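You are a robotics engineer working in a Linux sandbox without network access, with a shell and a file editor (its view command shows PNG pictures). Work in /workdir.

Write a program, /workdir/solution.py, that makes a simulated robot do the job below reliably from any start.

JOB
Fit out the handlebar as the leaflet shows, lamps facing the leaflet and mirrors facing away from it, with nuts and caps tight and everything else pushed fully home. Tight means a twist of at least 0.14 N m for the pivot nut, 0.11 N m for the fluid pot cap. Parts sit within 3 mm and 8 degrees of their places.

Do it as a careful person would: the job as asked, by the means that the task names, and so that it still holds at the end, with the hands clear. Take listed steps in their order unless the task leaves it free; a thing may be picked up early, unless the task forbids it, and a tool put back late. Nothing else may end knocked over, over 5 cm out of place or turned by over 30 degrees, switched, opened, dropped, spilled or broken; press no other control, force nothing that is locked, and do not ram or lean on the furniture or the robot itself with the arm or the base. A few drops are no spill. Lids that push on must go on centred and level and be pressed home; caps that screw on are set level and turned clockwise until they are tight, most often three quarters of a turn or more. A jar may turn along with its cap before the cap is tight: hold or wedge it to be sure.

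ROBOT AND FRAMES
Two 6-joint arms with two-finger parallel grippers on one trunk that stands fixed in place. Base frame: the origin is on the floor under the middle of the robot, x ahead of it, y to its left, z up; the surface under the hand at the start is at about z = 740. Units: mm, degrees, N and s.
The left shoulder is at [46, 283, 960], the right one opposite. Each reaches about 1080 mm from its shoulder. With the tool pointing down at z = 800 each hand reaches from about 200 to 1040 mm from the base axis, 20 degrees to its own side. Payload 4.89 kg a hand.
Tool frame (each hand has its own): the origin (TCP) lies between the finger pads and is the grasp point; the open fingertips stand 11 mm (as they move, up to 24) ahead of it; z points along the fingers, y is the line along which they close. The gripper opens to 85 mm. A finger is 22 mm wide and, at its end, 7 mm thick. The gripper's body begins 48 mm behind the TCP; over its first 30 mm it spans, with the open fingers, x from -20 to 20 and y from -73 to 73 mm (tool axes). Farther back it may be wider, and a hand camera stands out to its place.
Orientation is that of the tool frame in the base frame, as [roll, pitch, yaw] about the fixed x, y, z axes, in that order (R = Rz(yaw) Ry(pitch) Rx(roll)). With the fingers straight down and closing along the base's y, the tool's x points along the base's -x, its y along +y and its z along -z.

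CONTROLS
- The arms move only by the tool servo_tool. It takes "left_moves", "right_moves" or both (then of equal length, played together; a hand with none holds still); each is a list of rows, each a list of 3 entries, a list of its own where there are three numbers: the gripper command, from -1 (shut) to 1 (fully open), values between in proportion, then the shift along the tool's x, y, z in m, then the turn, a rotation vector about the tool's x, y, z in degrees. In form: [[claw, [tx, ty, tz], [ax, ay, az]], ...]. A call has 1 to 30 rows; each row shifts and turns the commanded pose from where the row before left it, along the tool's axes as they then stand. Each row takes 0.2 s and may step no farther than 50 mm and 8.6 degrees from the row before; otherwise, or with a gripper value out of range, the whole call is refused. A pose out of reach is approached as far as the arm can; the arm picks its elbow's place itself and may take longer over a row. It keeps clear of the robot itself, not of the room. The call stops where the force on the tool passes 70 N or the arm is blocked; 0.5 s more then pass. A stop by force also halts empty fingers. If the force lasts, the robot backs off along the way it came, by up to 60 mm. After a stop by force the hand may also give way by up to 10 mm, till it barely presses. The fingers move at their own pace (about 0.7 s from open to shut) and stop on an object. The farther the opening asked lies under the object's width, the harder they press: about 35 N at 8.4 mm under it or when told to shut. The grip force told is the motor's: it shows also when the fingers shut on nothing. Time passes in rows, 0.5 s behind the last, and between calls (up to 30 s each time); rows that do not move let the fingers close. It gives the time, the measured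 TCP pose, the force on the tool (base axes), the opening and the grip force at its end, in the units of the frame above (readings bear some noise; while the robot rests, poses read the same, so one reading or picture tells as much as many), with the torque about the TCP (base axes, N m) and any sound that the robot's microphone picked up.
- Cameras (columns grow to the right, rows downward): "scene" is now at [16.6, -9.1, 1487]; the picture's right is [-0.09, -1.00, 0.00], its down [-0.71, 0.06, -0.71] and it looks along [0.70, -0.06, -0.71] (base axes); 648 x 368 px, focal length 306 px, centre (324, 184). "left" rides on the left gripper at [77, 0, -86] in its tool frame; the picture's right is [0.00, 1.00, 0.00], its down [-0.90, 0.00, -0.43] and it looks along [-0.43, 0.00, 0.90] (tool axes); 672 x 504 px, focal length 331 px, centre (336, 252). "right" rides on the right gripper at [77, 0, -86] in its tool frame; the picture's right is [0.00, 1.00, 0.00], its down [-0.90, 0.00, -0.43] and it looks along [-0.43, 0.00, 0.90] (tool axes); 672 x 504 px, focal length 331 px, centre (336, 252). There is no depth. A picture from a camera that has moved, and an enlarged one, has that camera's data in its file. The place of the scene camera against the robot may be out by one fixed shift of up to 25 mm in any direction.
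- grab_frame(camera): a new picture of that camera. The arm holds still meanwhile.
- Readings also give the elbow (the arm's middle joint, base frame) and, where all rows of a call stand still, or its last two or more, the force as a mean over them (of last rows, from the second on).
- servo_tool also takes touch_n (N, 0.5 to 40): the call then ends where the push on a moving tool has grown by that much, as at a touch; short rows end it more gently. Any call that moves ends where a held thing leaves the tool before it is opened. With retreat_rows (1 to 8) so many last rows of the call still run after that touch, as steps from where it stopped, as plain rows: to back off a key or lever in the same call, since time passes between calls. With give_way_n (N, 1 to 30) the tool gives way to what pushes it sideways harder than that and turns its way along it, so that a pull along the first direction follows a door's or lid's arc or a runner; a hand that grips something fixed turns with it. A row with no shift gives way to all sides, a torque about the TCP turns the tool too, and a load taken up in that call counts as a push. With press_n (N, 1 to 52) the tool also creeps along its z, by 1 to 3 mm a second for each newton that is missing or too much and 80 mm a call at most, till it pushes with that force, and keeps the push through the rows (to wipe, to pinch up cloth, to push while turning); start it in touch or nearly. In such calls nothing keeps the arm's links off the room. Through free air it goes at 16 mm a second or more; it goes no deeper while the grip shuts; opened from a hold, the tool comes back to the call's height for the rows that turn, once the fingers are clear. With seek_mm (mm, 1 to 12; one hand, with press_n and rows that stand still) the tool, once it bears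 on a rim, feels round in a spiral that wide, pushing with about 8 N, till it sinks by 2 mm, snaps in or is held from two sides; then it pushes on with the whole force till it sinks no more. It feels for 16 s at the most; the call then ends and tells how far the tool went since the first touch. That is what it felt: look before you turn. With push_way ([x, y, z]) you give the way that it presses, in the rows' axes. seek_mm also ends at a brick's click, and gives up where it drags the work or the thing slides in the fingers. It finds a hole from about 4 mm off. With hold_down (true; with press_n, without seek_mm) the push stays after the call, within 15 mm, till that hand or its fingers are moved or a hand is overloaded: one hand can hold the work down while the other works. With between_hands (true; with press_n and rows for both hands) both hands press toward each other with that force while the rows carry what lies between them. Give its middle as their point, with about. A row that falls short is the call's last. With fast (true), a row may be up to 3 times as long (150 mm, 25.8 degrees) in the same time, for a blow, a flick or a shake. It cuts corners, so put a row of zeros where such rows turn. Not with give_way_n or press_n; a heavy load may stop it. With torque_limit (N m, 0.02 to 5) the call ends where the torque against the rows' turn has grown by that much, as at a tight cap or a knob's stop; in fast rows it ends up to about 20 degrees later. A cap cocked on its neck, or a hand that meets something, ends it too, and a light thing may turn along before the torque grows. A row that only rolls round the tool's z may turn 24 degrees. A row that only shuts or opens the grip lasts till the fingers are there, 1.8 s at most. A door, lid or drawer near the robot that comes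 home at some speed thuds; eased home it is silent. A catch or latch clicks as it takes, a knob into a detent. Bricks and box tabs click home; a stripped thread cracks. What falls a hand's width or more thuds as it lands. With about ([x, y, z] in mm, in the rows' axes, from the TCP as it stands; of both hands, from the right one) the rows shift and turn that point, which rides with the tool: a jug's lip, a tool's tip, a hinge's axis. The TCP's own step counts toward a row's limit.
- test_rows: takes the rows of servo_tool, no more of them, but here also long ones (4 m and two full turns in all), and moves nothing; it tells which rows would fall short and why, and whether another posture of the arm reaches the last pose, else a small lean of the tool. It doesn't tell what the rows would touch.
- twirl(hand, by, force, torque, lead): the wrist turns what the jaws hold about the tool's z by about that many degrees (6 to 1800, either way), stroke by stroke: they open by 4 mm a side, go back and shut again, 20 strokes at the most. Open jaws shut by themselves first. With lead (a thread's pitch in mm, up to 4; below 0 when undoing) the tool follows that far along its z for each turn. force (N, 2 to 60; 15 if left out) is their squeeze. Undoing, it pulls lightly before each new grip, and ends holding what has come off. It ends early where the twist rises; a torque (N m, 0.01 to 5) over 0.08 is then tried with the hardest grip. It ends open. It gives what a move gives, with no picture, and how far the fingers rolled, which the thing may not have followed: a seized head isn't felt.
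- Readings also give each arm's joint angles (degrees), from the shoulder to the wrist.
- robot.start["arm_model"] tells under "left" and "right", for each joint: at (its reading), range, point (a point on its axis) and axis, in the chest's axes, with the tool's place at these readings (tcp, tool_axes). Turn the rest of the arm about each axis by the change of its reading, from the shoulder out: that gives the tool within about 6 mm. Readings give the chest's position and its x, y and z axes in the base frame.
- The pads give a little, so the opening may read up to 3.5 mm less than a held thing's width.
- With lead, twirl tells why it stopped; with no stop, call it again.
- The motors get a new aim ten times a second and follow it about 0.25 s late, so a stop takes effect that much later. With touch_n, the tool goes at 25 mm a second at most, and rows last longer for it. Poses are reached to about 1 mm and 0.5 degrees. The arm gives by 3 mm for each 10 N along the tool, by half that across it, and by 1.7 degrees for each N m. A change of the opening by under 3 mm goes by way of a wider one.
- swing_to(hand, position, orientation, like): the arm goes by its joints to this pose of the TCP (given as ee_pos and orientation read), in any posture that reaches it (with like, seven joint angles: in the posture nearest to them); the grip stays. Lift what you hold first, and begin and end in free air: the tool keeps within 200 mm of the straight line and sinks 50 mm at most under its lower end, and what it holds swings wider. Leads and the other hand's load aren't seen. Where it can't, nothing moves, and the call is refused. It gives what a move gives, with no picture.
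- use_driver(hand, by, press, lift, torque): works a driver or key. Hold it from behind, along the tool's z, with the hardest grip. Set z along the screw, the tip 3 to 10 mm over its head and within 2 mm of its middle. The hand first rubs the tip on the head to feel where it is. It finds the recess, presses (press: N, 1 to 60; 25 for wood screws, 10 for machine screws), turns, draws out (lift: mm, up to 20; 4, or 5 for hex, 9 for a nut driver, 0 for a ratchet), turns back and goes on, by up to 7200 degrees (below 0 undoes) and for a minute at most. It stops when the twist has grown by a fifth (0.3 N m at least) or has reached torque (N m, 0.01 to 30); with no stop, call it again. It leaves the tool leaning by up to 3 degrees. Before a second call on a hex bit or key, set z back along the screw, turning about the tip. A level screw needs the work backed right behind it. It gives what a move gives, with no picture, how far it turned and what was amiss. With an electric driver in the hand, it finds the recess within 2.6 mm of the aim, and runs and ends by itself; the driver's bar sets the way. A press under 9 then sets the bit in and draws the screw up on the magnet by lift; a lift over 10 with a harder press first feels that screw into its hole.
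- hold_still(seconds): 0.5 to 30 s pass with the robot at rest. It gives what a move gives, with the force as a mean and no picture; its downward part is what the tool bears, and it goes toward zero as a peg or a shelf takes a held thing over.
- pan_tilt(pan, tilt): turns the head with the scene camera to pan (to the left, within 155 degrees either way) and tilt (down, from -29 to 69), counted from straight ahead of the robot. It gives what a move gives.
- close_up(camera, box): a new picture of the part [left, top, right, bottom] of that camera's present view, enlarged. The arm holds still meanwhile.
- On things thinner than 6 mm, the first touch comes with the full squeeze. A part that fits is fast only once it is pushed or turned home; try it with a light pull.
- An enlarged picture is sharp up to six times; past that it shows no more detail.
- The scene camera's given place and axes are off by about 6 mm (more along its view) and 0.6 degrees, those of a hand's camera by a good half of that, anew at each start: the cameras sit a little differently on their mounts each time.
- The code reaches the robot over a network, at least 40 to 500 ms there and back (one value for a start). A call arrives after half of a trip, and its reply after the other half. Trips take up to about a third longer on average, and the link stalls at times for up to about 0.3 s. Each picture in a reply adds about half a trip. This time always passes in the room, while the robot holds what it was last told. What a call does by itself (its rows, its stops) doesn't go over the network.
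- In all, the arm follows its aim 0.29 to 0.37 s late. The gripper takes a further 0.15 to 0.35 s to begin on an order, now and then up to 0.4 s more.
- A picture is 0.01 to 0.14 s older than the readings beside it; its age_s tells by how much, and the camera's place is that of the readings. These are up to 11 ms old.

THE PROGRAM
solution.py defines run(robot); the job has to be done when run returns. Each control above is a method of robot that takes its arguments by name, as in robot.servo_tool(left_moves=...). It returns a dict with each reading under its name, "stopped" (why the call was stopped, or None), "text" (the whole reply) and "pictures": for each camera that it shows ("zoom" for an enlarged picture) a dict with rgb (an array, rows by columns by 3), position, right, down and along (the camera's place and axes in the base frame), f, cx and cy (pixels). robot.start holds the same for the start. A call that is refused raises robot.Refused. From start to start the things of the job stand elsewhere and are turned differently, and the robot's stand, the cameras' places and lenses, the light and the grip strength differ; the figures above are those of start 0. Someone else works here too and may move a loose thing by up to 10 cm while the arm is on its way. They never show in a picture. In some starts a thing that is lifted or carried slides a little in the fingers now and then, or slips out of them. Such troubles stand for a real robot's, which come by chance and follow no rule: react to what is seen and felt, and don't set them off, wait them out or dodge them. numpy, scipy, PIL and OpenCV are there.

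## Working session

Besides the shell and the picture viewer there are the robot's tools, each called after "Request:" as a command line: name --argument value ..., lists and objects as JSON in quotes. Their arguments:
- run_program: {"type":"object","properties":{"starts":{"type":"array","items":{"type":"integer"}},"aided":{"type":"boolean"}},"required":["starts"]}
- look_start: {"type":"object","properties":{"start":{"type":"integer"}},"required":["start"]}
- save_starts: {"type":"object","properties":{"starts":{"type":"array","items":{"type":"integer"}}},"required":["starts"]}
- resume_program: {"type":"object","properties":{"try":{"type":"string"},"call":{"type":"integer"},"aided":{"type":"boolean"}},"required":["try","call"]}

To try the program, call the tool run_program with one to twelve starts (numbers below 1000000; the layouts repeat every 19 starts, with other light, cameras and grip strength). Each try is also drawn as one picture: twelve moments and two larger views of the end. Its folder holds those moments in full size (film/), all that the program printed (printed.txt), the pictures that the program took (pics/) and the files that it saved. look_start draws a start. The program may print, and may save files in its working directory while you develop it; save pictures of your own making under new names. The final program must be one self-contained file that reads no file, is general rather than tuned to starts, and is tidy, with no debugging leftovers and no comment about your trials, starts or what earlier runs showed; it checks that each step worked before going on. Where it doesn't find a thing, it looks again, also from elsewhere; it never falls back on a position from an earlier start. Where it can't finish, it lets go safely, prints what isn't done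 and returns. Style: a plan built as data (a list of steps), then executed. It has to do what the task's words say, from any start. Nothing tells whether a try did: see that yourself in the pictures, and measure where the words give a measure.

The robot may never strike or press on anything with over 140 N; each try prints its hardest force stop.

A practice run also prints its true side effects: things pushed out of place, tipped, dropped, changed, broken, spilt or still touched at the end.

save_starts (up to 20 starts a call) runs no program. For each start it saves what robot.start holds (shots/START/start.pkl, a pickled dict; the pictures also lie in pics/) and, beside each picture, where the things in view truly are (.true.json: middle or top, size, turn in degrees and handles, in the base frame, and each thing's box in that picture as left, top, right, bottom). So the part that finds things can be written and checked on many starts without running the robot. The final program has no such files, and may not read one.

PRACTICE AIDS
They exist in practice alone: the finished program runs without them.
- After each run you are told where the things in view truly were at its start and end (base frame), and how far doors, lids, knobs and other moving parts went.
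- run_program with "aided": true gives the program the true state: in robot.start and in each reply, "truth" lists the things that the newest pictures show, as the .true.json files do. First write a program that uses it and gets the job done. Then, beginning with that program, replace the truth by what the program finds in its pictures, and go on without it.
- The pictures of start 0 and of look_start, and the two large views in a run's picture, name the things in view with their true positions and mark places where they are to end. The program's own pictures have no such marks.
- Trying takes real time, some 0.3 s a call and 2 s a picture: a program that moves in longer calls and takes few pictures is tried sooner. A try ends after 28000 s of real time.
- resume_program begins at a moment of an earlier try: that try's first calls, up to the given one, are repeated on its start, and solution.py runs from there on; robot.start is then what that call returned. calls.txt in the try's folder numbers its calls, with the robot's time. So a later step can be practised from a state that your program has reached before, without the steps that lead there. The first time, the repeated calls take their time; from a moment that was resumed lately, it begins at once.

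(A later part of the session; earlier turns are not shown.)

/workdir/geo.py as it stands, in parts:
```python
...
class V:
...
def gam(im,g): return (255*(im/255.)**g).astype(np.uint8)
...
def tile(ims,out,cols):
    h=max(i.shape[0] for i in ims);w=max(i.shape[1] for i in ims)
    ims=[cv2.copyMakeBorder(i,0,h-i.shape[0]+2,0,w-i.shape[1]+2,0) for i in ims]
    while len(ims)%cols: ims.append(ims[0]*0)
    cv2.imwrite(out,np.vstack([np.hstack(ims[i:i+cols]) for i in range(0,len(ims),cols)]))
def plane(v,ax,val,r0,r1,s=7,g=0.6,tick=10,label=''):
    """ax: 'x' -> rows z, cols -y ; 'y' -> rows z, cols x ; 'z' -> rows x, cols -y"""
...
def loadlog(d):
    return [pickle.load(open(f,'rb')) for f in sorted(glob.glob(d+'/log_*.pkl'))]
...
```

View /tmp/a.png

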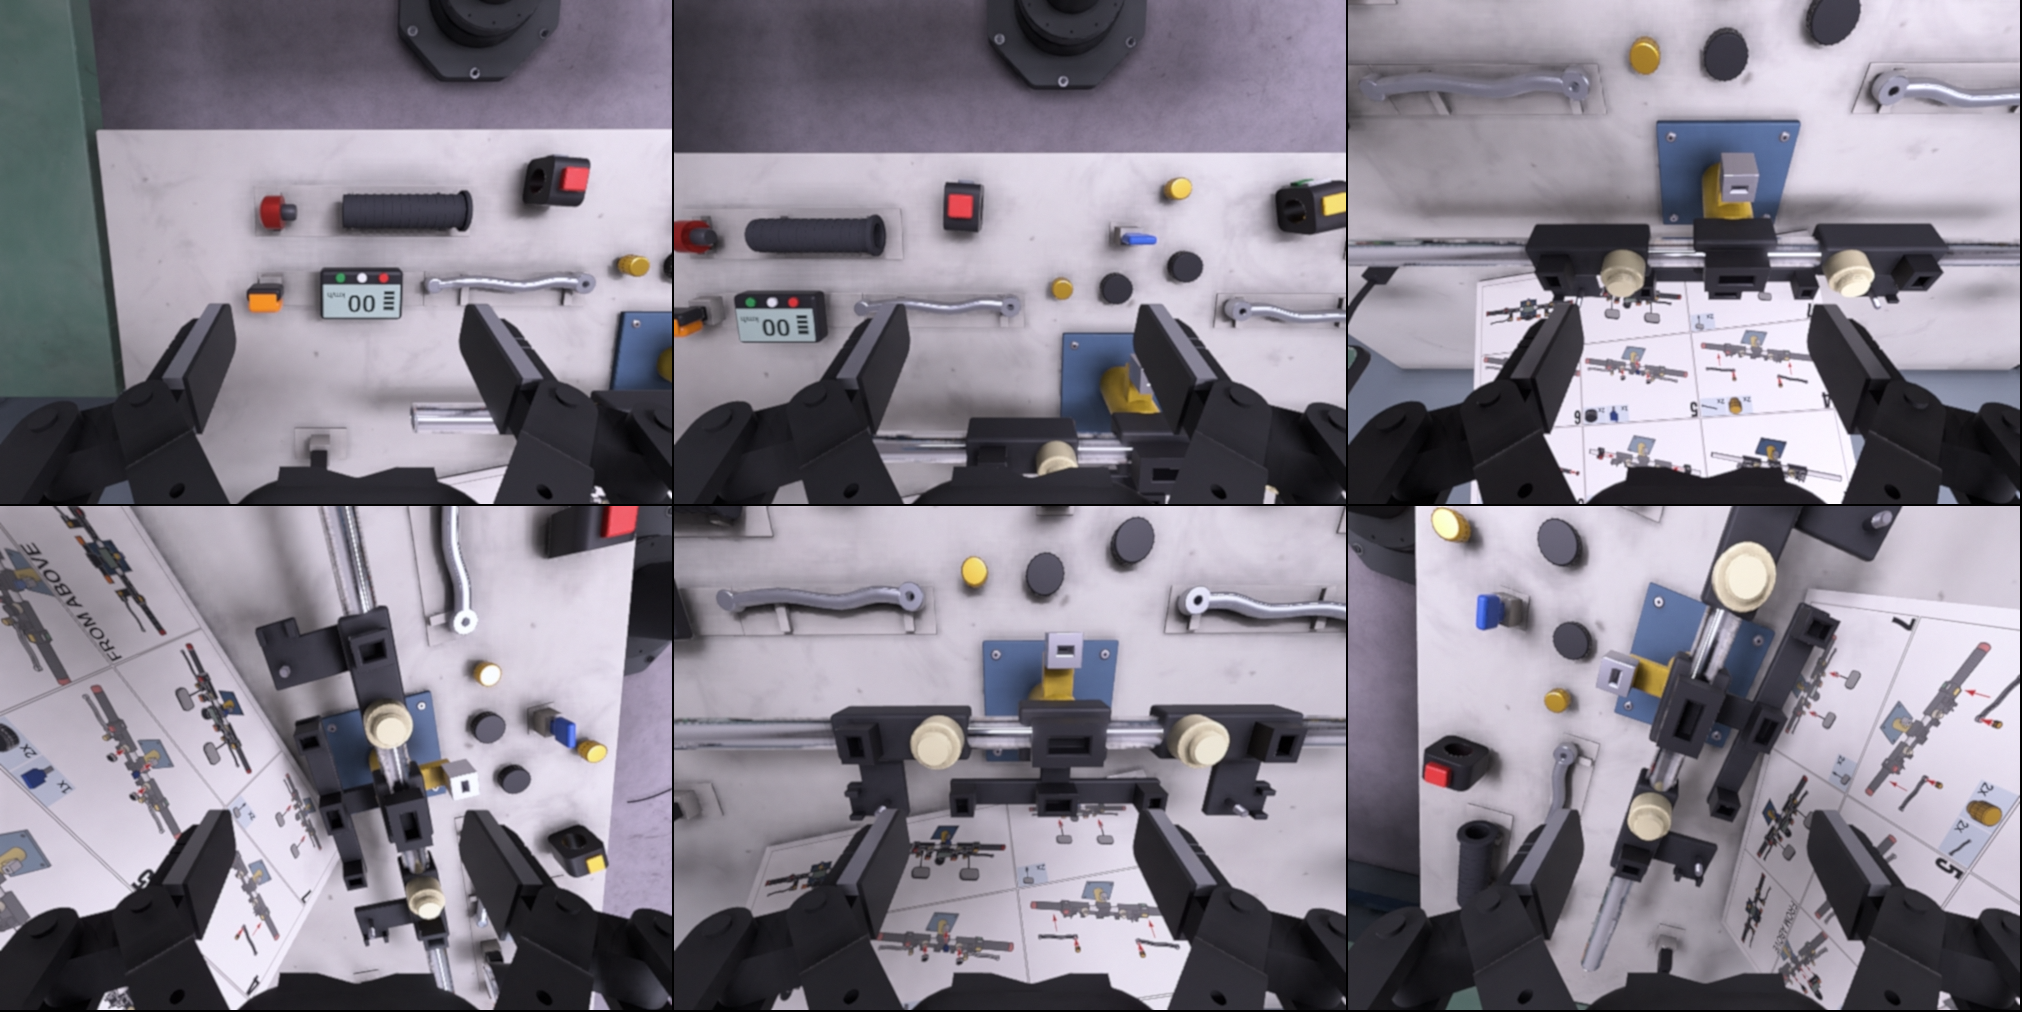

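View /tmp/c.png

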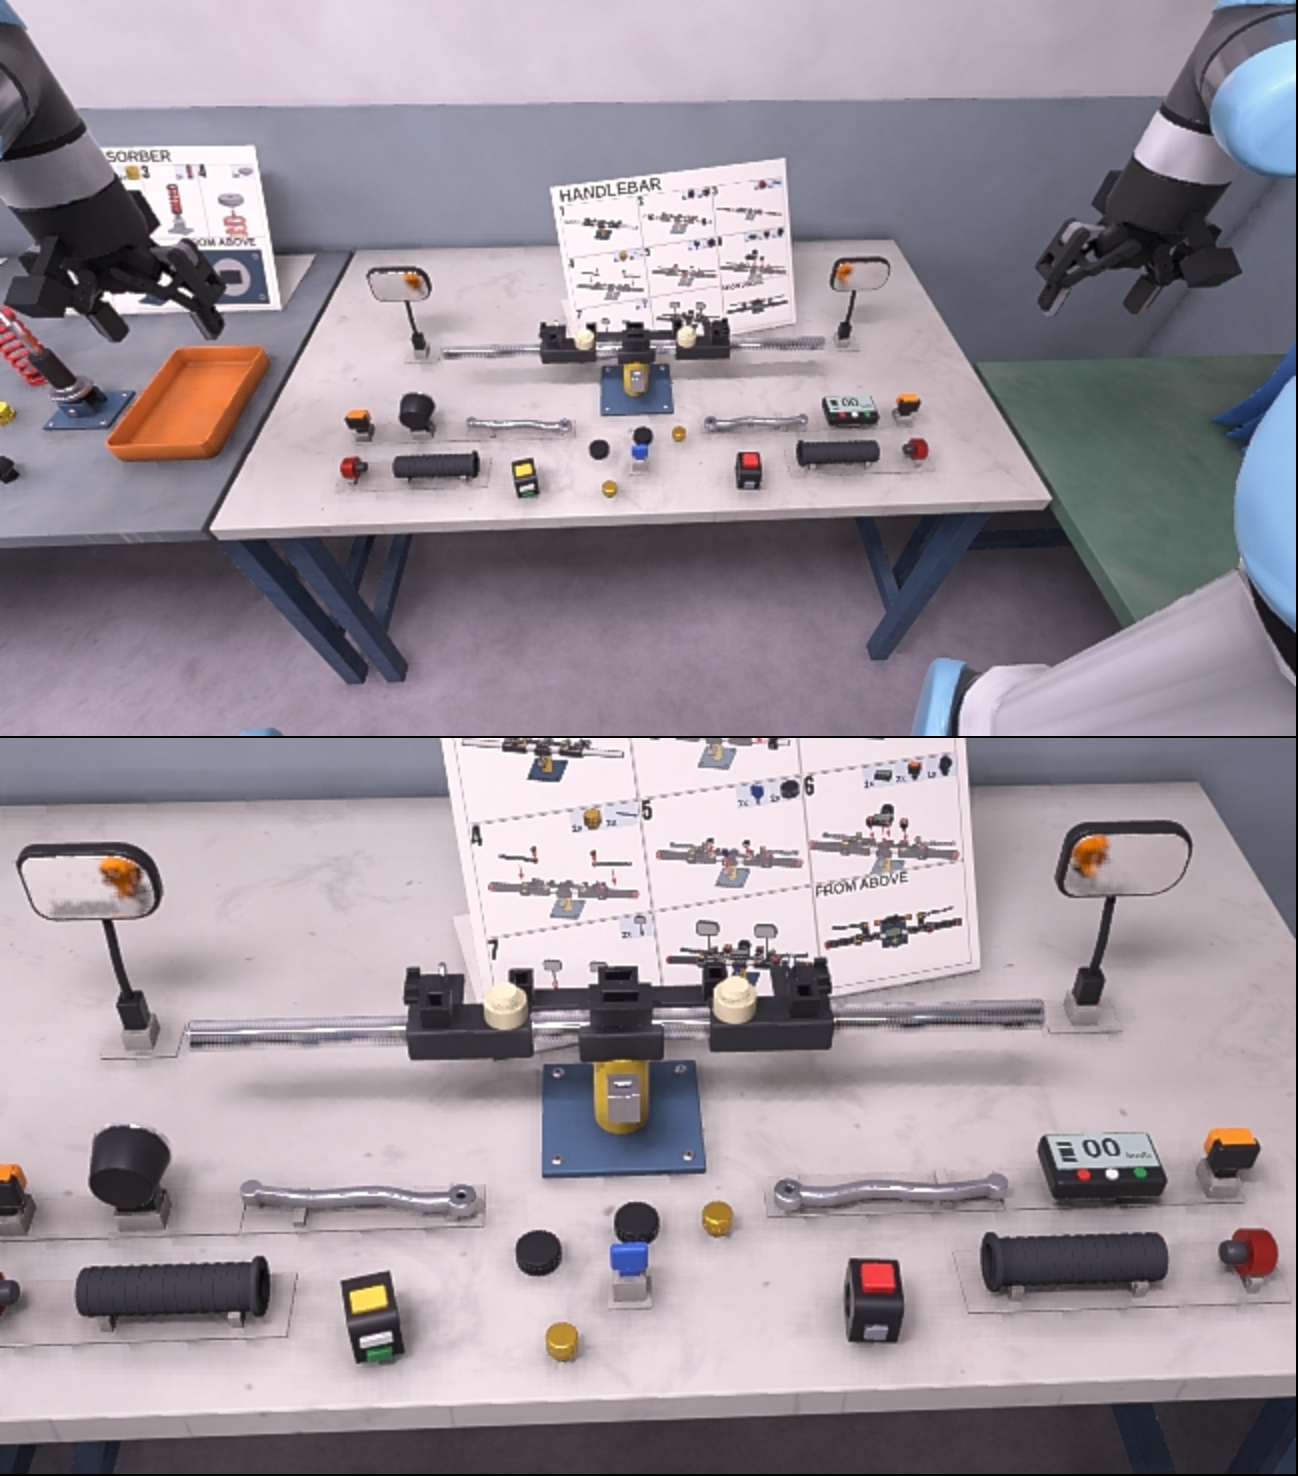

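```bash
cd /workdir; cat > /tmp/v.py <<'E'
from geo import *
L={e['name']:e for e in loadlog('runs/012_start0')}
W=lambda n:V(L[n]['pic'],L[n]['hand'])
for n in L: print(n,L[n]['hand'],W(n).p.round(),W(n).R[:,2].round(2))
tile([plane(W('levR'),'z',757,(625,680),(-320,-135),s=7,g=1.2),plane(W('levL'),'z',757,(632,687),(55,240),s=7,g=1.2)],'/tmp/a.png',1)
tile([cv2.resize(gam(L[n]['pic']['rgb'][:,:,::-1],0.7),None,fx=.6,fy=.6,interpolation=cv2.INTER_AREA) for n in L],'/tmp/b.png',5)
E
python3 /tmp/v.py
```

```text
rpod right [ 527. -388.  919.] [ 0.22  0.79 -0.58]
nut right [ 390. -171.  931.] [ 0.76 -0.   -0.65]
levR right [ 390. -171.  931.] [ 0.76 -0.   -0.65]
key right [ 592.  -65. 1005.] [ 0.02 -0.   -1.  ]
cap right [ 592.  -65. 1005.] [ 0.02 -0.   -1.  ]
wR right [ 602. -666.  871.] [ 0.08  0.9  -0.42]
gR right [ 411. -425.  937.] [ 0.76 -0.   -0.65]
indR right [ 602. -666.  871.] [ 0.08  0.9  -0.42]
disp right [ 602. -666.  871.] [ 0.08  0.9  -0.42]
mirR right [ 714. -667.  972.] [ 0.3   0.81 -0.51]
mirRh right [ 714. -667.  972.] [ 0.3   0.81 -0.51]
endR right [ 714. -667.  972.] [ 0.3   0.81 -0.51]
studR right [ 535. -144.  993.] [ 0.82  0.   -0.58]
potR right [ 535. -144.  993.] [ 0.82  0.   -0.58]
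smirR right [ 535. -144.  993.] [ 0.82  0.   -0.58]
sindR right [ 704. -143. 1048.] [ 0.25  0.   -0.97]
sdisp right [ 692.  -63. 1046.] [ 0.25 -0.   -0.97]
skey right [ 535. -144.  993.] [ 0.82  0.   -0.58]
shead right [ 692.  -63. 1046.] [ 0.25 -0.   -0.97]
ypod left [521. 345. 889.] [ 0.15 -0.85 -0.5 ]
levL left [377. 127. 927.] [ 0.77 -0.   -0.64]
head left [653. 526. 913.] [ 0.03 -0.87 -0.5 ]
endL left [ 700.  155. 1062.] [ 0.26  0.   -0.97]
studL left [ 699.  155. 1062.] [ 0.26  0.   -0.97]
```

View /tmp/a.png

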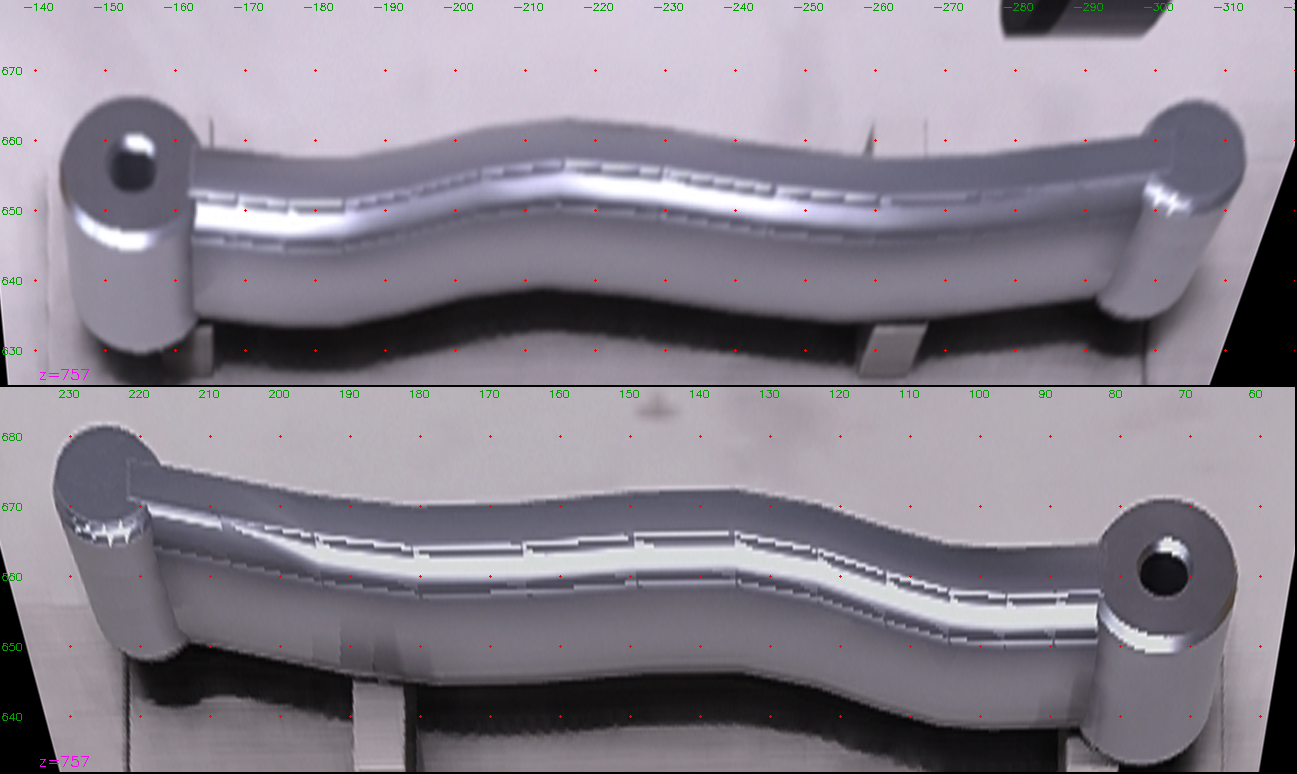

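View /tmp/b.png

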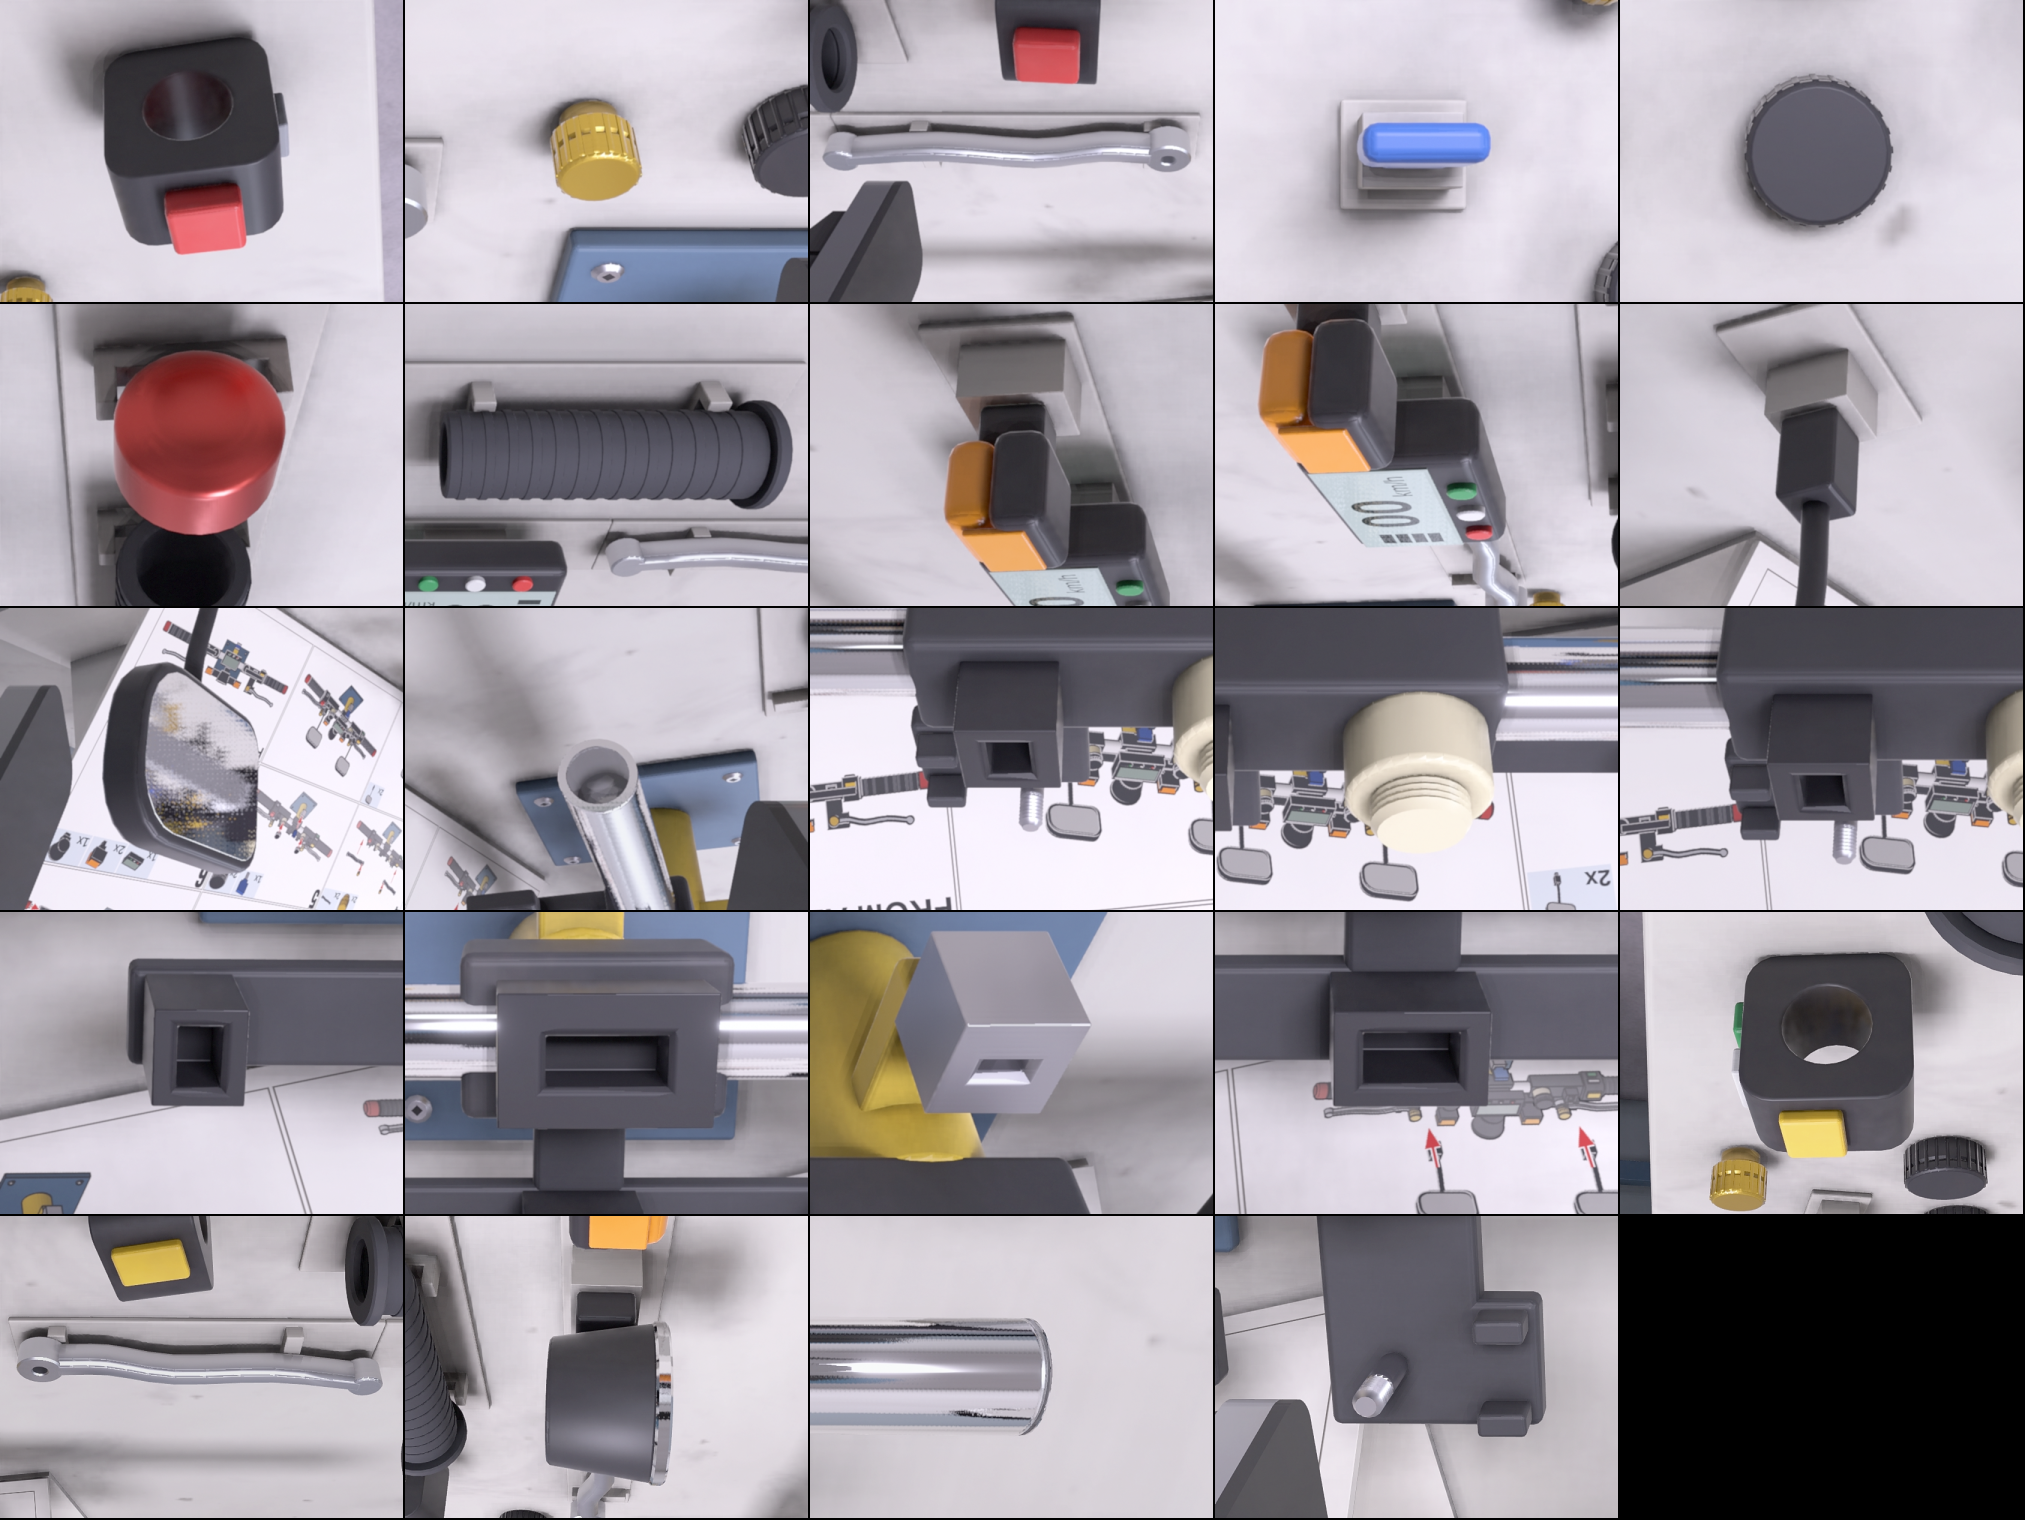

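```bash
cd /workdir; cat > proto_lib.py <<'E'
import numpy as np, pickle, time
from scipy.spatial.transform import Rotation as Rot
def Rz(a): return Rot.from_euler('z',a,degrees=True).as_matrix()
def Ry(a): return Rot.from_euler('y',a,degrees=True).as_matrix()
DOWN=np.diag([-1.,1,-1])
N=[0]
def lead(w): return 11+np.sqrt(57.15**2-(w/2-5)**2)-43.8
class Arm:
    def __init__(s,robot,hand):
        s.robot=robot;s.hand=hand;s.take(robot.start);s.claw=1.0 if s.grip<10 else -1.0;s.sync();s.heard=[]
    def sync(s): s.cp=s.p.copy();s.cR=s.R.copy()
    def take(s,r):
        h=s.hand;s.r=r;s.p=np.array(r[h+'_ee_pos'],float);s.R=Rot.from_euler('xyz',r[h+'_orientation'],degrees=True).as_matrix()
        s.F=np.array(r[h+'_force']);s.M=np.array(r[h+'_moment']);s.gap=r[h+'_finger_gap'];s.grip=r[h+'_finger_force']
        if r.get('heard'): print('   heard',r['heard'])
        return r
    def say(s,tag,ref=0):
        r=s.r;h=s.hand
        ex={k:v for k,v in r.items() if not k.startswith(('left','right','chest','head')) and k not in('text','pictures','truth','time','stopped','heard')}
        print(f" {r['time']:.0f} {tag}: {(s.p-ref).round(1).tolist()} F{s.F.round().astype(int).tolist()} Mz{s.M[2]} g{s.gap}/{s.grip:.0f}",(r['stopped'] or '')[:60],ex or '')
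    def servo(s,rows,**k):
        for i in range(0,len(rows),30):
            r=s.take(s.robot.servo_tool(**{s.hand+'_moves':rows[i:i+30]},**k))
            if r['stopped']: break
        if r['stopped'] or 'press_n' in k: s.sync()
        return r
    def rows(s,p,R=None,step=45,turn=8.5):
        R=s.cR if R is None else R;p=np.array(p,float)
        rv=Rot.from_matrix(s.cR.T@R).as_rotvec();d=p-s.cp
        n=int(max(1,np.ceil(np.linalg.norm(d)/step),np.ceil(np.degrees(np.linalg.norm(rv))/turn)))
        out=[[s.claw,[float(x) for x in (s.cR@Rot.from_rotvec(rv*i/n).as_matrix()).T@d/n/1000],[float(x) for x in np.degrees(rv)/n]] for i in range(n)]
        s.cp=p;s.cR=R;return out
    def still(s,n): return [[s.claw,[0,0,0],[0,0,0]]]*n
    def go(s,p,R=None,step=45,still=0,**k):
        r=s.servo(s.rows(p,R,step)+s.still(still),**k)
        if r['stopped'] and not k: s.say('go')
        return r
    def settle(s,p,R):
        s.go(p,R,still=1)
        for i in range(3):
            if np.linalg.norm(s.p-p)<0.35 and np.degrees(Rot.from_matrix(s.R.T@R).magnitude())<0.2: break
            s.sync();s.go(p,R,still=1)
        s.cp=np.array(p,float);s.cR=R
    def open(s,w): s.claw=float(np.clip(2*w/85-1,-1,1))
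    def jaw(s,w): s.open(w);s.servo(s.still(1))
    def press(s,n,way,rows=3,**k):
        s.servo(s.still(rows),press_n=n,push_way=[float(x) for x in s.cR.T@np.array(way,float)],**k)
    def shot(s,tag):
        g=s.robot.grab_frame(camera=s.hand);N[0]+=1
        pickle.dump(dict(hand=s.hand,name=tag,p=s.p,R=s.R,gap=s.gap,pic=g['pictures'][s.hand]),open('log_%03d.pkl'%N[0],'wb'))
BAR=np.array([740,-39.7,840.])
SAFE=965
def fit(a,name,at,yaw,home,way,run,tip,w,op,off=(0,0,0),tool=None,screw=None,rel=8,out=None):
    sg=1 if a.hand=='left' else -1
    print(name);at=np.array(at,float);way=np.array(way,float)
    T=Rz(-90*sg)@DOWN if tool is None else tool
    g=np.array(off,float)+[0,0,tip]-T[:,2]*lead(w)
    R0=Rz(yaw)@T;p0=at+Rz(yaw)@g
    a.open(w+op);a.go([a.cp[0],a.cp[1],max(SAFE,a.cp[2])]);up=p0-R0[:,2]*70
    a.go([up[0],up[1],SAFE],R0);a.settle(up,R0);a.shot(name+' above')
    a.go(p0-R0[:,2]*15,step=15)
    if a.go(p0,step=5,touch_n=6)['stopped']: a.say('down',p0)
    a.jaw(0);a.say('shut',p0);a.shot(name+' held0');F0=a.F.copy()
    a.go(a.cp+[0,0,24],step=4);a.say('lift',p0)
    h=BAR+home+g;pre=h-way*run
    a.go([p0[0],p0[1],SAFE]);a.go([pre[0],pre[1],SAFE],T);a.go(pre+[0,0,15],step=20);a.settle(pre,T);a.shot(name+' hover');a.say('pre',h)
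    r=a.go(h+way*3,step=5,touch_n=6);a.say('in',h)
    if (h-a.p)@way>(3 if screw is None else screw[1]):
        a.press(15 if screw is None else 8,way,seek_mm=4);a.say('seek',h)
        if (h-a.p)@way>15: a.go(h+way*3,step=5,touch_n=8);a.say('in2',h)
    if screw is None:
        a.press(18,way);a.say('press',h);a.servo(a.still(2));a.say('after',h)
        for i in range(3):
            f=-a.F@way
            if f<4: break
            a.go(a.cp-way*f/(3.3 if way[2] else 6.7),step=2);a.say('unload',h)
        a.shot(name+' home');a.jaw(a.gap+rel);a.say('open',h)
    else:
        a.shot(name+' home')
        for i in range(3):
            r=a.take(a.robot.twirl(hand=a.hand,by=720,force=15,torque=screw[2],lead=screw[0]));a.sync();a.say('twirl',h);print('   ',r['left_orientation' if sg>0 else 'right_orientation'],r['stopped'])
            if r['stopped'] or 'tight' in r['text'] or 'twist' in r['text']: break
        print(r['text'][-500:])
        a.open(a.gap)
    a.sync();a.go(a.cp-a.cR[:,2]*50,step=12);a.jaw(60);a.settle(a.cp-a.cR[:,2]*25,T);a.shot(name+' done')
    a.go([a.cp[0],a.cp[1],max(SAFE,a.cp[2])])
E
cat > proto_run.py <<'E'
def run(robot):
    t0=time.time()
    L=Arm(robot,'left');R=Arm(robot,'right');D=(0,0,-1)
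    def park(a):
        sg=1 if a.hand=='left' else -1
        a.go([a.cp[0],a.cp[1],1080]);a.go([520,-40+sg*480,1100],Rz(-90*sg)@DOWN)
    park(L);park(R)
    fit(L,'ypod',(553,126.5,762),13,(0,166,0),(0,-1,0),158,-12,48,14,off=(-2,0,0))
    fit(L,'gripL',(579.3,258,763.5),0,(0,240,0),(0,-1,0),126,-11,32,16)
    fit(L,'wL',(580,374,764),0,(0,300,0),(0,-1,0),22,-5,32,14,off=(0,13,0))
    fit(L,'levL',(654.6,75,749),0,(55,128,-5),D,26,2,20,12)
    fit(L,'nutL',(535,5,740),0,(55,128,7),D,14,7,21,14,screw=(1.0,5,0.2))
    fit(L,'capL',(612,21,740),0,(0,80,24),D,16,3,31,12,screw=(2.0,6,0.17))
    fit(L,'key',(580,-40,760),0,(-52,0,-8),D,22,14,8,14)
    fit(L,'head',(660,298,760),0,(58,0,-3),D,22,16,42,12)
    fit(L,'indL',(660,388,760),0,(58,72,-3),D,22,14,24,12,off=(-1,0,0))
    print('real',time.time()-t0)
E
cat proto_lib.py proto_run.py > solution.py
```

```text
(no output)
```

Request:
run_program --starts '[0]'

```text
start 0: the program ran to its end; ended at 780 s after 330 calls; force stops 0; side effects: none; picture: runs/013_start0/film.png
truly, at the start (base frame, mm): ribbed grip middle [579.0, 258.0, 764.0], turned 180.0 degrees; brake lever middle [660.0, 148.0, 755.0], turned 90.0 degrees; ribbed grip middle [579.0, -338.0, 764.0], turned 0.0 degrees; brake lever middle [651.0, -228.0, 755.0], turned -94.0 degrees; bar-end weight middle [580.0, 376.0, 764.0], turned -180.0 degrees; yellow-button switch pod middle [551.0, 126.0, 764.0], turned -167.0 degrees; bar-end weight middle [580.0, -456.0, 764.0], turned 0.0 degrees; red-button switch pod middle [551.0, -198.0, 766.0], turned -4.0 degrees; handlebar mirror middle [846.0, 340.0, 836.0], turned -90.0 degrees; pivot nut middle [535.0, 5.0, 750.0], turned -73.0 degrees; fluid pot cap middle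 [635.0, -47.0, 747.0], turned -87.0 degrees; indicator lamp middle [659.0, 388.0, 770.0], turned -90.0 degrees; handlebar mirror middle [846.0, -420.0, 836.0], turned -90.0 degrees; pivot nut middle [634.0, -103.0, 750.0], turned -88.0 degrees; fluid pot cap middle [612.0, 21.0, 747.0], turned -64.0 degrees; indicator lamp middle [659.0, -468.0, 770.0], turned -90.0 degrees
truly, at the end (base frame, mm): ribbed grip middle [740.0, 200.0, 839.0], turned -180.0 degrees; brake lever middle [806.0, 160.0, 840.0], turned 86.0 degrees; ribbed grip middle [579.0, -338.0, 764.0], turned 0.0 degrees; brake lever middle [651.0, -228.0, 755.0], turned -94.0 degrees; bar-end weight middle [740.0, 264.0, 840.0], turned -180.0 degrees; yellow-button switch pod middle [738.0, 126.0, 842.0], turned 180.0 degrees; bar-end weight middle [580.0, -456.0, 764.0], turned 0.0 degrees; red-button switch pod middle [551.0, -198.0, 766.0], turned -4.0 degrees; handlebar mirror middle [846.0, 340.0, 836.0], turned -90.0 degrees; pivot nut middle [796.0, 88.0, 856.0], turned -73.0 degrees; fluid pot cap middle [635.0, -47.0, 747.0], turned -87.0 degrees; indicator lamp middle [799.0, 32.0, 850.0], turned -90.0 degrees; handlebar mirror middle [846.0, -420.0, 836.0], turned -90.0 degrees; pivot nut middle [634.0, -103.0, 750.0], turned -88.0 degrees; fluid pot cap middle [740.0, 40.0, 875.0], turned -68.0 degrees; indicator lamp middle [659.0, -468.0, 770.0], turned -90.0 degrees
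0/35  
 646 unload: [-0.3, -1.4, -4.6] F[-2, 2, 7] Mz0.04 g8.0/35  
 648 unload: [-0.3, -1.3, -4.6] F[0, 0, 5] Mz-0.01 g8.0/35  
 649 unload: [-0.1, -1.4, -4.6] F[-3, 1, 3] Mz0.02 g8.0/35  
 651 open: [1.0, -1.5, -5.7] F[0, -1, 0] Mz0.0 g15.9/0  
head
 680 shut: [-0.1, 1.1, -0.3] F[1, 0, 0] Mz0.0 g39.0/34  
 683 lift: [0.6, 0.8, 23.9] F[0, 0, -1] Mz-0.02 g39.0/35  
 694 pre: [0.4, -0.3, 22.3] F[0, 2, -1] Mz0.03 g39.0/34  
 697 in: [1.0, -0.3, 13.0] F[-1, -1, -1] Mz0.0 g39.0/34 stopped in row 5 (left hand): the force on the tool changed  {'stopped in row 5 (left hand)': "the force on the tool changed by as much as was asked; the commanded pose now lies on the row's line, as far along as the tool got"}
   heard snap
 700 seek: [1.4, 0.6, 0.8] F[0, 0, 1] Mz-0.03 g39.0/34 stopped in row 3 (left hand): it sank and bears again, or is {'the left tool went since the first touch': [0.7, 0.4, -11.9], 'stopped in row 3 (left hand)': 'it sank and bears again, or is held from two sides; the commanded pose is now the measured one'}
 701 press: [1.4, 0.6, 0.8] F[-3, 1, 16] Mz-0.03 g39.0/34  
 702 after: [1.4, 0.6, 0.8] F[-2, 2, 16] Mz0.01 g39.0/34  
 704 unload: [1.4, 0.6, 0.8] F[-5, 2, 11] Mz0.03 g39.0/34  
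 706 unload: [1.3, 0.6, 0.8] F[-1, 0, 3] Mz-0.03 g39.0/34  
 708 open: [1.3, 0.6, 0.8] F[0, 0, -1] Mz-0.01 g46.5/0  
indL
 735 shut: [0.1, 0.2, -0.3] F[1, 0, -1] Mz-0.02 g24.0/35  
 738 lift: [-0.5, -0.6, 24.6] F[0, 0, -2] Mz0.0 g24.0/36  
 751 pre: [-0.8, -0.5, 22.3] F[0, 0, 0] Mz0.04 g24.0/35  
 753 in: [-1.0, -0.6, 14.6] F[0, -1, 1] Mz-0.02 g24.0/35 stopped in row 4 (left hand): the force on the tool changed  {'stopped in row 4 (left hand)': "the force on the tool changed by as much as was asked; the commanded pose now lies on the row's line, as far along as the tool got"}
   heard snap
 760 seek: [1.9, -0.1, 2.8] F[0, 0, 1] Mz-0.02 g24.0/35 stopped in row 3 (left hand): it sank and bears again, or is {'the left tool went since the first touch': [3.7, 0.5, -11.7], 'stopped in row 3 (left hand)': 'it sank and bears again, or is held from two sides; the commanded pose is now the measured one'}
 762 press: [1.9, -0.1, 2.8] F[-3, 2, 18] Mz0.01 g24.0/36  
 763 after: [1.9, -0.1, 2.8] F[-3, 2, 19] Mz-0.03 g24.0/35  
 765 unload: [1.9, -0.1, 2.8] F[-1, 1, 7] Mz-0.03 g24.0/35  
 766 unload: [1.9, -0.1, 2.8] F[-1, 0, 4] Mz0.01 g24.0/34  
 767 unload: [1.9, -0.1, 2.8] F[1, 0, 4] Mz0.0 g24.0/35  
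 769 open: [1.7, -1.2, 1.6] F[1, -1, 0] Mz0.0 g31.6/0  
real 978.4137167930603
```

```bash
cd /workdir; sed -e "s/stopped in row \([0-9]*\) ([a-z]* hand): \(.\{22\}\).*{'stopped.*/ST \2/" -e "s/'stopped in.*//" -e "s/stopped in row [0-9]* ([a-z]* hand)//" runs/013_start0/printed.txt | cut -c1-260 | head -130
```

```text
ypod
 25 shut: [-0.4, -0.8, -0.3] F[1, 1, 0] Mz0.01 g47.9/34  
 28 lift: [-0.9, -1.7, 23.7] F[1, 0, -1] Mz-0.03 g47.9/35  
 40 pre: [-0.1, 157.6, -0.2] F[0, 1, 0] Mz0.03 g47.9/34  
   heard snap
 49 in: [-0.1, -1.1, -0.4] F[4, 1, 1] Mz0.13 g47.9/35 ST the force on the tool 
 50 press: [-0.1, -1.2, -0.4] F[2, 18, 4] Mz0.03 g47.9/34  
 52 after: [-0.1, -1.2, -0.4] F[2, 19, 4] Mz0.01 g47.9/35  
 53 unload: [-0.1, -1.2, -0.4] F[-1, 12, 3] Mz0.11 g47.9/35  
 54 unload: [-0.1, -1.2, -0.4] F[4, 8, 1] Mz0.11 g47.9/35  
 56 unload: [-0.1, -1.2, -0.4] F[4, 5, 0] Mz0.1 g47.9/35  
 58 open: [-0.1, -1.2, -0.4] F[0, 0, 1] Mz-0.03 g56.1/0  
gripL
 84 shut: [-0.5, -0.4, 0.7] F[2, 1, 2] Mz0.06 g31.7/35  
 87 lift: [-2.1, 0.7, 24.2] F[0, 1, -1] Mz0.01 g31.7/35  
 98 pre: [0.5, 125.8, 0.0] F[0, 1, 0] Mz0.0 g31.7/34  
 100 in: [0.3, 115.8, 0.2] F[0, -1, -1] Mz0.0 g31.7/35 ST the force on the tool 
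 113 seek: [0.4, 36.5, 0.2] F[-2, 0, -1] Mz-0.14 g31.7/34  
 116 in2: [0.5, -0.5, 0.4] F[-1, 2, -1] Mz-0.08 g31.7/34 ST the force on the tool 
 118 press: [0.6, -0.7, 0.4] F[-5, 20, 1] Mz-0.15 g31.7/35  
 119 after: [0.6, -0.7, 0.4] F[-4, 20, 0] Mz-0.14 g31.7/35  
 121 unload: [0.6, -0.7, 0.3] F[-5, 11, 2] Mz-0.09 g31.7/35  
 122 unload: [0.6, -0.7, 0.3] F[-4, 9, 2] Mz-0.06 g31.7/35  
 123 unload: [0.6, -0.6, 0.2] F[-1, 3, 1] Mz-0.04 g31.7/35  
 126 open: [0.5, -0.6, 0.2] F[0, 1, 0] Mz-0.06 g39.5/0  
wL
 153 shut: [-0.8, 0.0, 1.5] F[-1, 1, 1] Mz0.01 g31.8/35  
 155 lift: [-0.8, -1.2, 26.2] F[0, 0, 0] Mz0.02 g31.8/34  
 167 pre: [-0.1, 22.3, -0.7] F[0, 0, 0] Mz-0.03 g31.8/35  
 169 in: [0.1, 10.9, 0.6] F[-1, -1, 2] Mz-0.06 g31.8/34 ST the force on the tool 
   heard snap
 174 seek: [0.0, 0.1, 1.9] F[0, 0, 0] Mz-0.02 g31.8/35 : it sank and bears again, or is {'the left tool went since the first touch': [-0.3, -2.1, 1.0], 
 175 press: [0.0, -0.2, 2.0] F[-3, 18, 1] Mz-0.09 g31.8/34  
 177 after: [0.0, -0.3, 2.0] F[-2, 17, 1] Mz-0.1 g31.8/35  
 178 unload: [0.0, -0.2, 2.0] F[-1, 13, 3] Mz-0.11 g31.8/35  
 179 unload: [0.1, -0.1, 2.0] F[-3, 8, 1] Mz-0.08 g31.8/35  
 180 unload: [0.0, -0.1, 1.9] F[0, 6, 0] Mz-0.12 g31.8/35  
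 183 open: [0.0, -0.1, 1.9] F[0, 0, 0] Mz-0.02 g40.2/0  
levL
 209 shut: [0.5, -2.0, -0.3] F[0, -1, 0] Mz0.0 g20.9/35  
 212 lift: [0.2, -2.2, 23.5] F[0, 0, -1] Mz0.01 g20.9/35  
 223 pre: [-0.4, -0.6, 25.9] F[0, 0, 0] Mz0.02 g20.9/35  
 225 in: [0.2, -1.2, 18.1] F[2, -3, 1] Mz-0.01 g20.9/35 ST the force on the tool 
 229 seek: [0.5, -2.2, -1.9] F[0, 0, 1] Mz0.0 g20.9/35 : it sank and bears again, or is {'the left tool went since the first touch': [0.5, -0.5, -19.5], 
 231 press: [0.5, -2.2, -2.0] F[-4, 2, 18] Mz-0.02 g20.9/34  
 232 after: [0.5, -2.2, -2.0] F[-3, 1, 16] Mz0.01 g20.9/35  
 234 unload: [1.5, -2.2, -1.8] F[-3, 1, 10] Mz-0.04 g20.9/34  
 235 unload: [1.5, -2.2, -1.8] F[-1, 0, 5] Mz0.02 g20.9/35  
 236 unload: [0.4, -2.5, -1.7] F[-1, 0, 0] Mz0.03 g20.9/35  
 238 open: [0.5, -2.5, -1.7] F[0, 0, 0] Mz0.01 g28.7/0  
nutL
 264 shut: [-1.5, -0.7, 0.1] F[0, 0, 1] Mz0.0 g19.6/35  
 267 lift: [0.2, -0.1, 23.7] F[0, 1, -1] Mz0.0 g19.6/35  
 278 pre: [0.0, 0.4, 13.7] F[0, 0, 0] Mz-0.01 g19.6/35  
 281 in: [0.6, -0.3, 5.4] F[4, 0, 0] Mz0.0 g19.6/35 ST the force on the tool 
 293 seek: [0.9, -0.3, 4.1] F[-1, 1, 1] Mz-0.01 g19.6/35 : it sank and bears again, or is {'the left tool went since the first touch': [0.1, 0.1, -1.4], 
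 345 twirl: [1.3, -0.1, 2.8] F[1, 0, 0] Mz0.02 g31.2/0  {'fingers rolled': 720.0, 'strokes': 5}
    [-179.8, 1.2, 91.5] None
 397 twirl: [1.2, 0.0, 0.7] F[0, -1, 0] Mz0.03 g31.2/0  {'fingers rolled': 720.0, 'strokes': 5}
    [-179.1, 1.0, 92.0] None
 449 twirl: [1.5, 0.3, -0.7] F[-1, 0, 0] Mz-0.01 g31.2/0  {'fingers rolled': 720.0, 'strokes': 5}
    [-178.4, 1.0, 92.2] None
, 1235.2]
right_ee_pos: [520.2, -521.0, 1099.1]
right_orientation: [-179.9, 0.0, -90.0]
right_force: [-0.2, -0.3, -0.1]
right_mean force: [0.04, 0.03, 0.08]
right_moment: [0.03, 0.0, -0.02]
right_finger_gap: 85.0
right_finger_force: 0.2
right_joint angles: [-28.9, -5.2, 0.0, 101.3, 96.2, 90.0, -118.9]
right_elbow: [32.1, -397.4, 1381.8]
chest position: [-0.1, -0.0, 960.1]
chest axes: [[1.0, 0.0, 0.0], [0.0, 1.0, 0.0], [0.0, 0.0, 1.0]]
head pan, tilt: [-5.1, 45.1]
fingers rolled: 720.0
strokes: 5
capL
 476 shut: [-0.4, -3.2, -0.9] F[1, 0, -1] Mz-0.03 g31.1/35  
 478 lift: [-0.2, -3.2, 23.3] F[0, 0, 0] Mz0.04 g31.1/35  
 489 pre: [0.3, -0.5, 16.0] F[0, 0, 0] Mz0.04 g31.1/35  
 491 in: [1.2, -0.7, 10.3] F[0, 0, 1] Mz0.0 g31.1/34 ST the force on the tool 
 499 seek: [0.4, -1.4, 7.7] F[0, 0, 1] Mz0.04 g30.6/35 : it sank and bears again, or is {'the left tool went since the first touch': [-1.1, -1.2, -2.4], 
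 555 twirl: [0.2, -0.3, 5.8] F[0, 0, 0] Mz0.02 g45.1/0  {'fingers rolled': 720.0, 'strokes': 5}
    [-179.0, 0.4, 90.0] None
 595 twirl: [0.2, 0.1, 4.9] F[0, 1, -1] Mz-0.02 g46.1/0 the twist at the wrist rose to the torque asked for {'fingers rolled': 332.0, 'strokes': 4}
    [-178.5, -0.2, 142.6] the twist at the wrist rose to the torque asked for
tion: [-179.9, 0.0, -90.0]
right_force: [0.2, 0.1, 0.3]
right_mean force: [0.09, -0.01, -0.22]
right_moment: [0.01, 0.01, -0.03]
right_finger_gap: 85.0
right_finger_force: 0.1
right_joint angles: [-28.9, -5.2, 0.0, 101.3, 96.2, 90.0, -118.9]
right_elbow: [32.1, -397.4, 1381.8]
chest position: [-0.1, -0.0, 960.1]
chest axes: [[1.0, 0.0, 0.0], [0.0, 1.0, 0.0], [0.0, 0.0, 1.0]]
head pan, tilt: [-5.1, 45.1]
fingers rolled: 332.0
strokes: 4
stopped: the twist at the wrist rose to the torque asked for
key
 622 shut: [0.4, -0.4, -0.6] F[0, 0, -1] Mz0.05 g8.0/35  
 624 lift: [-0.4, -0.2, 23.5] F[0, 0, 0] Mz-0.03 g8.0/35  
 635 pre: [-0.5, -0.5, 22.3] F[0, 0, 0] Mz0.01 g8.0/35  
 637 in: [0.4, -0.9, 11.2] F[-1, -1, 0] Mz-0.04 g8.0/35 ST the force on the tool 
   heard snap
 642 seek: [-0.4, -1.3, -4.6] F[0, 0, 1] Mz-0.01 g8.0/35 : it sank and bears again, or is {'the left tool went since the first touch': [-0.3, -0.2, -5.1], 
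 643 press: [-0.4, -1.4, -4.6] F[-4, 2, 17] Mz0.0 g8.0/34  
 645 after: [-0.3, -1.4, -4.7] F[-2, 3, 16] Mz0.03 g8.0/35  
 646 unload: [-0.3, -1.4, -4.6] F[-2, 2, 7] Mz0.04 g8.0/35  
 648 unload: [-0.3, -1.3, -4.6] F[0, 0, 5] Mz-0.01 g8.0/35  
 649 unload: [-0.1, -1.4, -4.6] F[-3, 1, 3] Mz0.02 g8.0/35  
 651 open: [1.0, -1.5, -5.7] F[0, -1, 0] Mz0.0 g15.9/0  
head
 680 shut: [-0.1, 1.1, -0.3] F[1, 0, 0] Mz0.0 g39.0/34  
 683 lift: [0.6, 0.8, 23.9] F[0, 0, -1] Mz-0.02 g39.0/35  
 694 pre: [0.4, -0.3, 22.3] F[0, 2, -1] Mz0.03 g39.0/34  
 697 in: [1.0, -0.3, 13.0] F[-1, -1, -1] Mz0.0 g39.0/34 ST the force on the tool 
   heard snap
 700 seek: [1.4, 0.6, 0.8] F[0, 0, 1] Mz-0.03 g39.0/34 : it sank and bears again, or is {'the left tool went since the first touch': [0.7, 0.4, -11.9], 
 701 press: [1.4, 0.6, 0.8] F[-3, 1, 16] Mz-0.03 g39.0/34  
 702 after: [1.4, 0.6, 0.8] F[-2, 2, 16] Mz0.01 g39.0/34  
 704 unload: [1.4, 0.6, 0.8] F[-5, 2, 11] Mz0.03 g39.0/34  
 706 unload: [1.3, 0.6, 0.8] F[-1, 0, 3] Mz-0.03 g39.0/34  
 708 open: [1.3, 0.6, 0.8] F[0, 0, -1] Mz-0.01 g46.5/0  
indL
 735 shut: [0.1, 0.2, -0.3] F[1, 0, -1] Mz-0.02 g24.0/35  
 738 lift: [-0.5, -0.6, 24.6] F[0, 0, -2] Mz0.0 g24.0/36  
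 751 pre: [-0.8, -0.5, 22.3] F[0, 0, 0] Mz0.04 g24.0/35  
```

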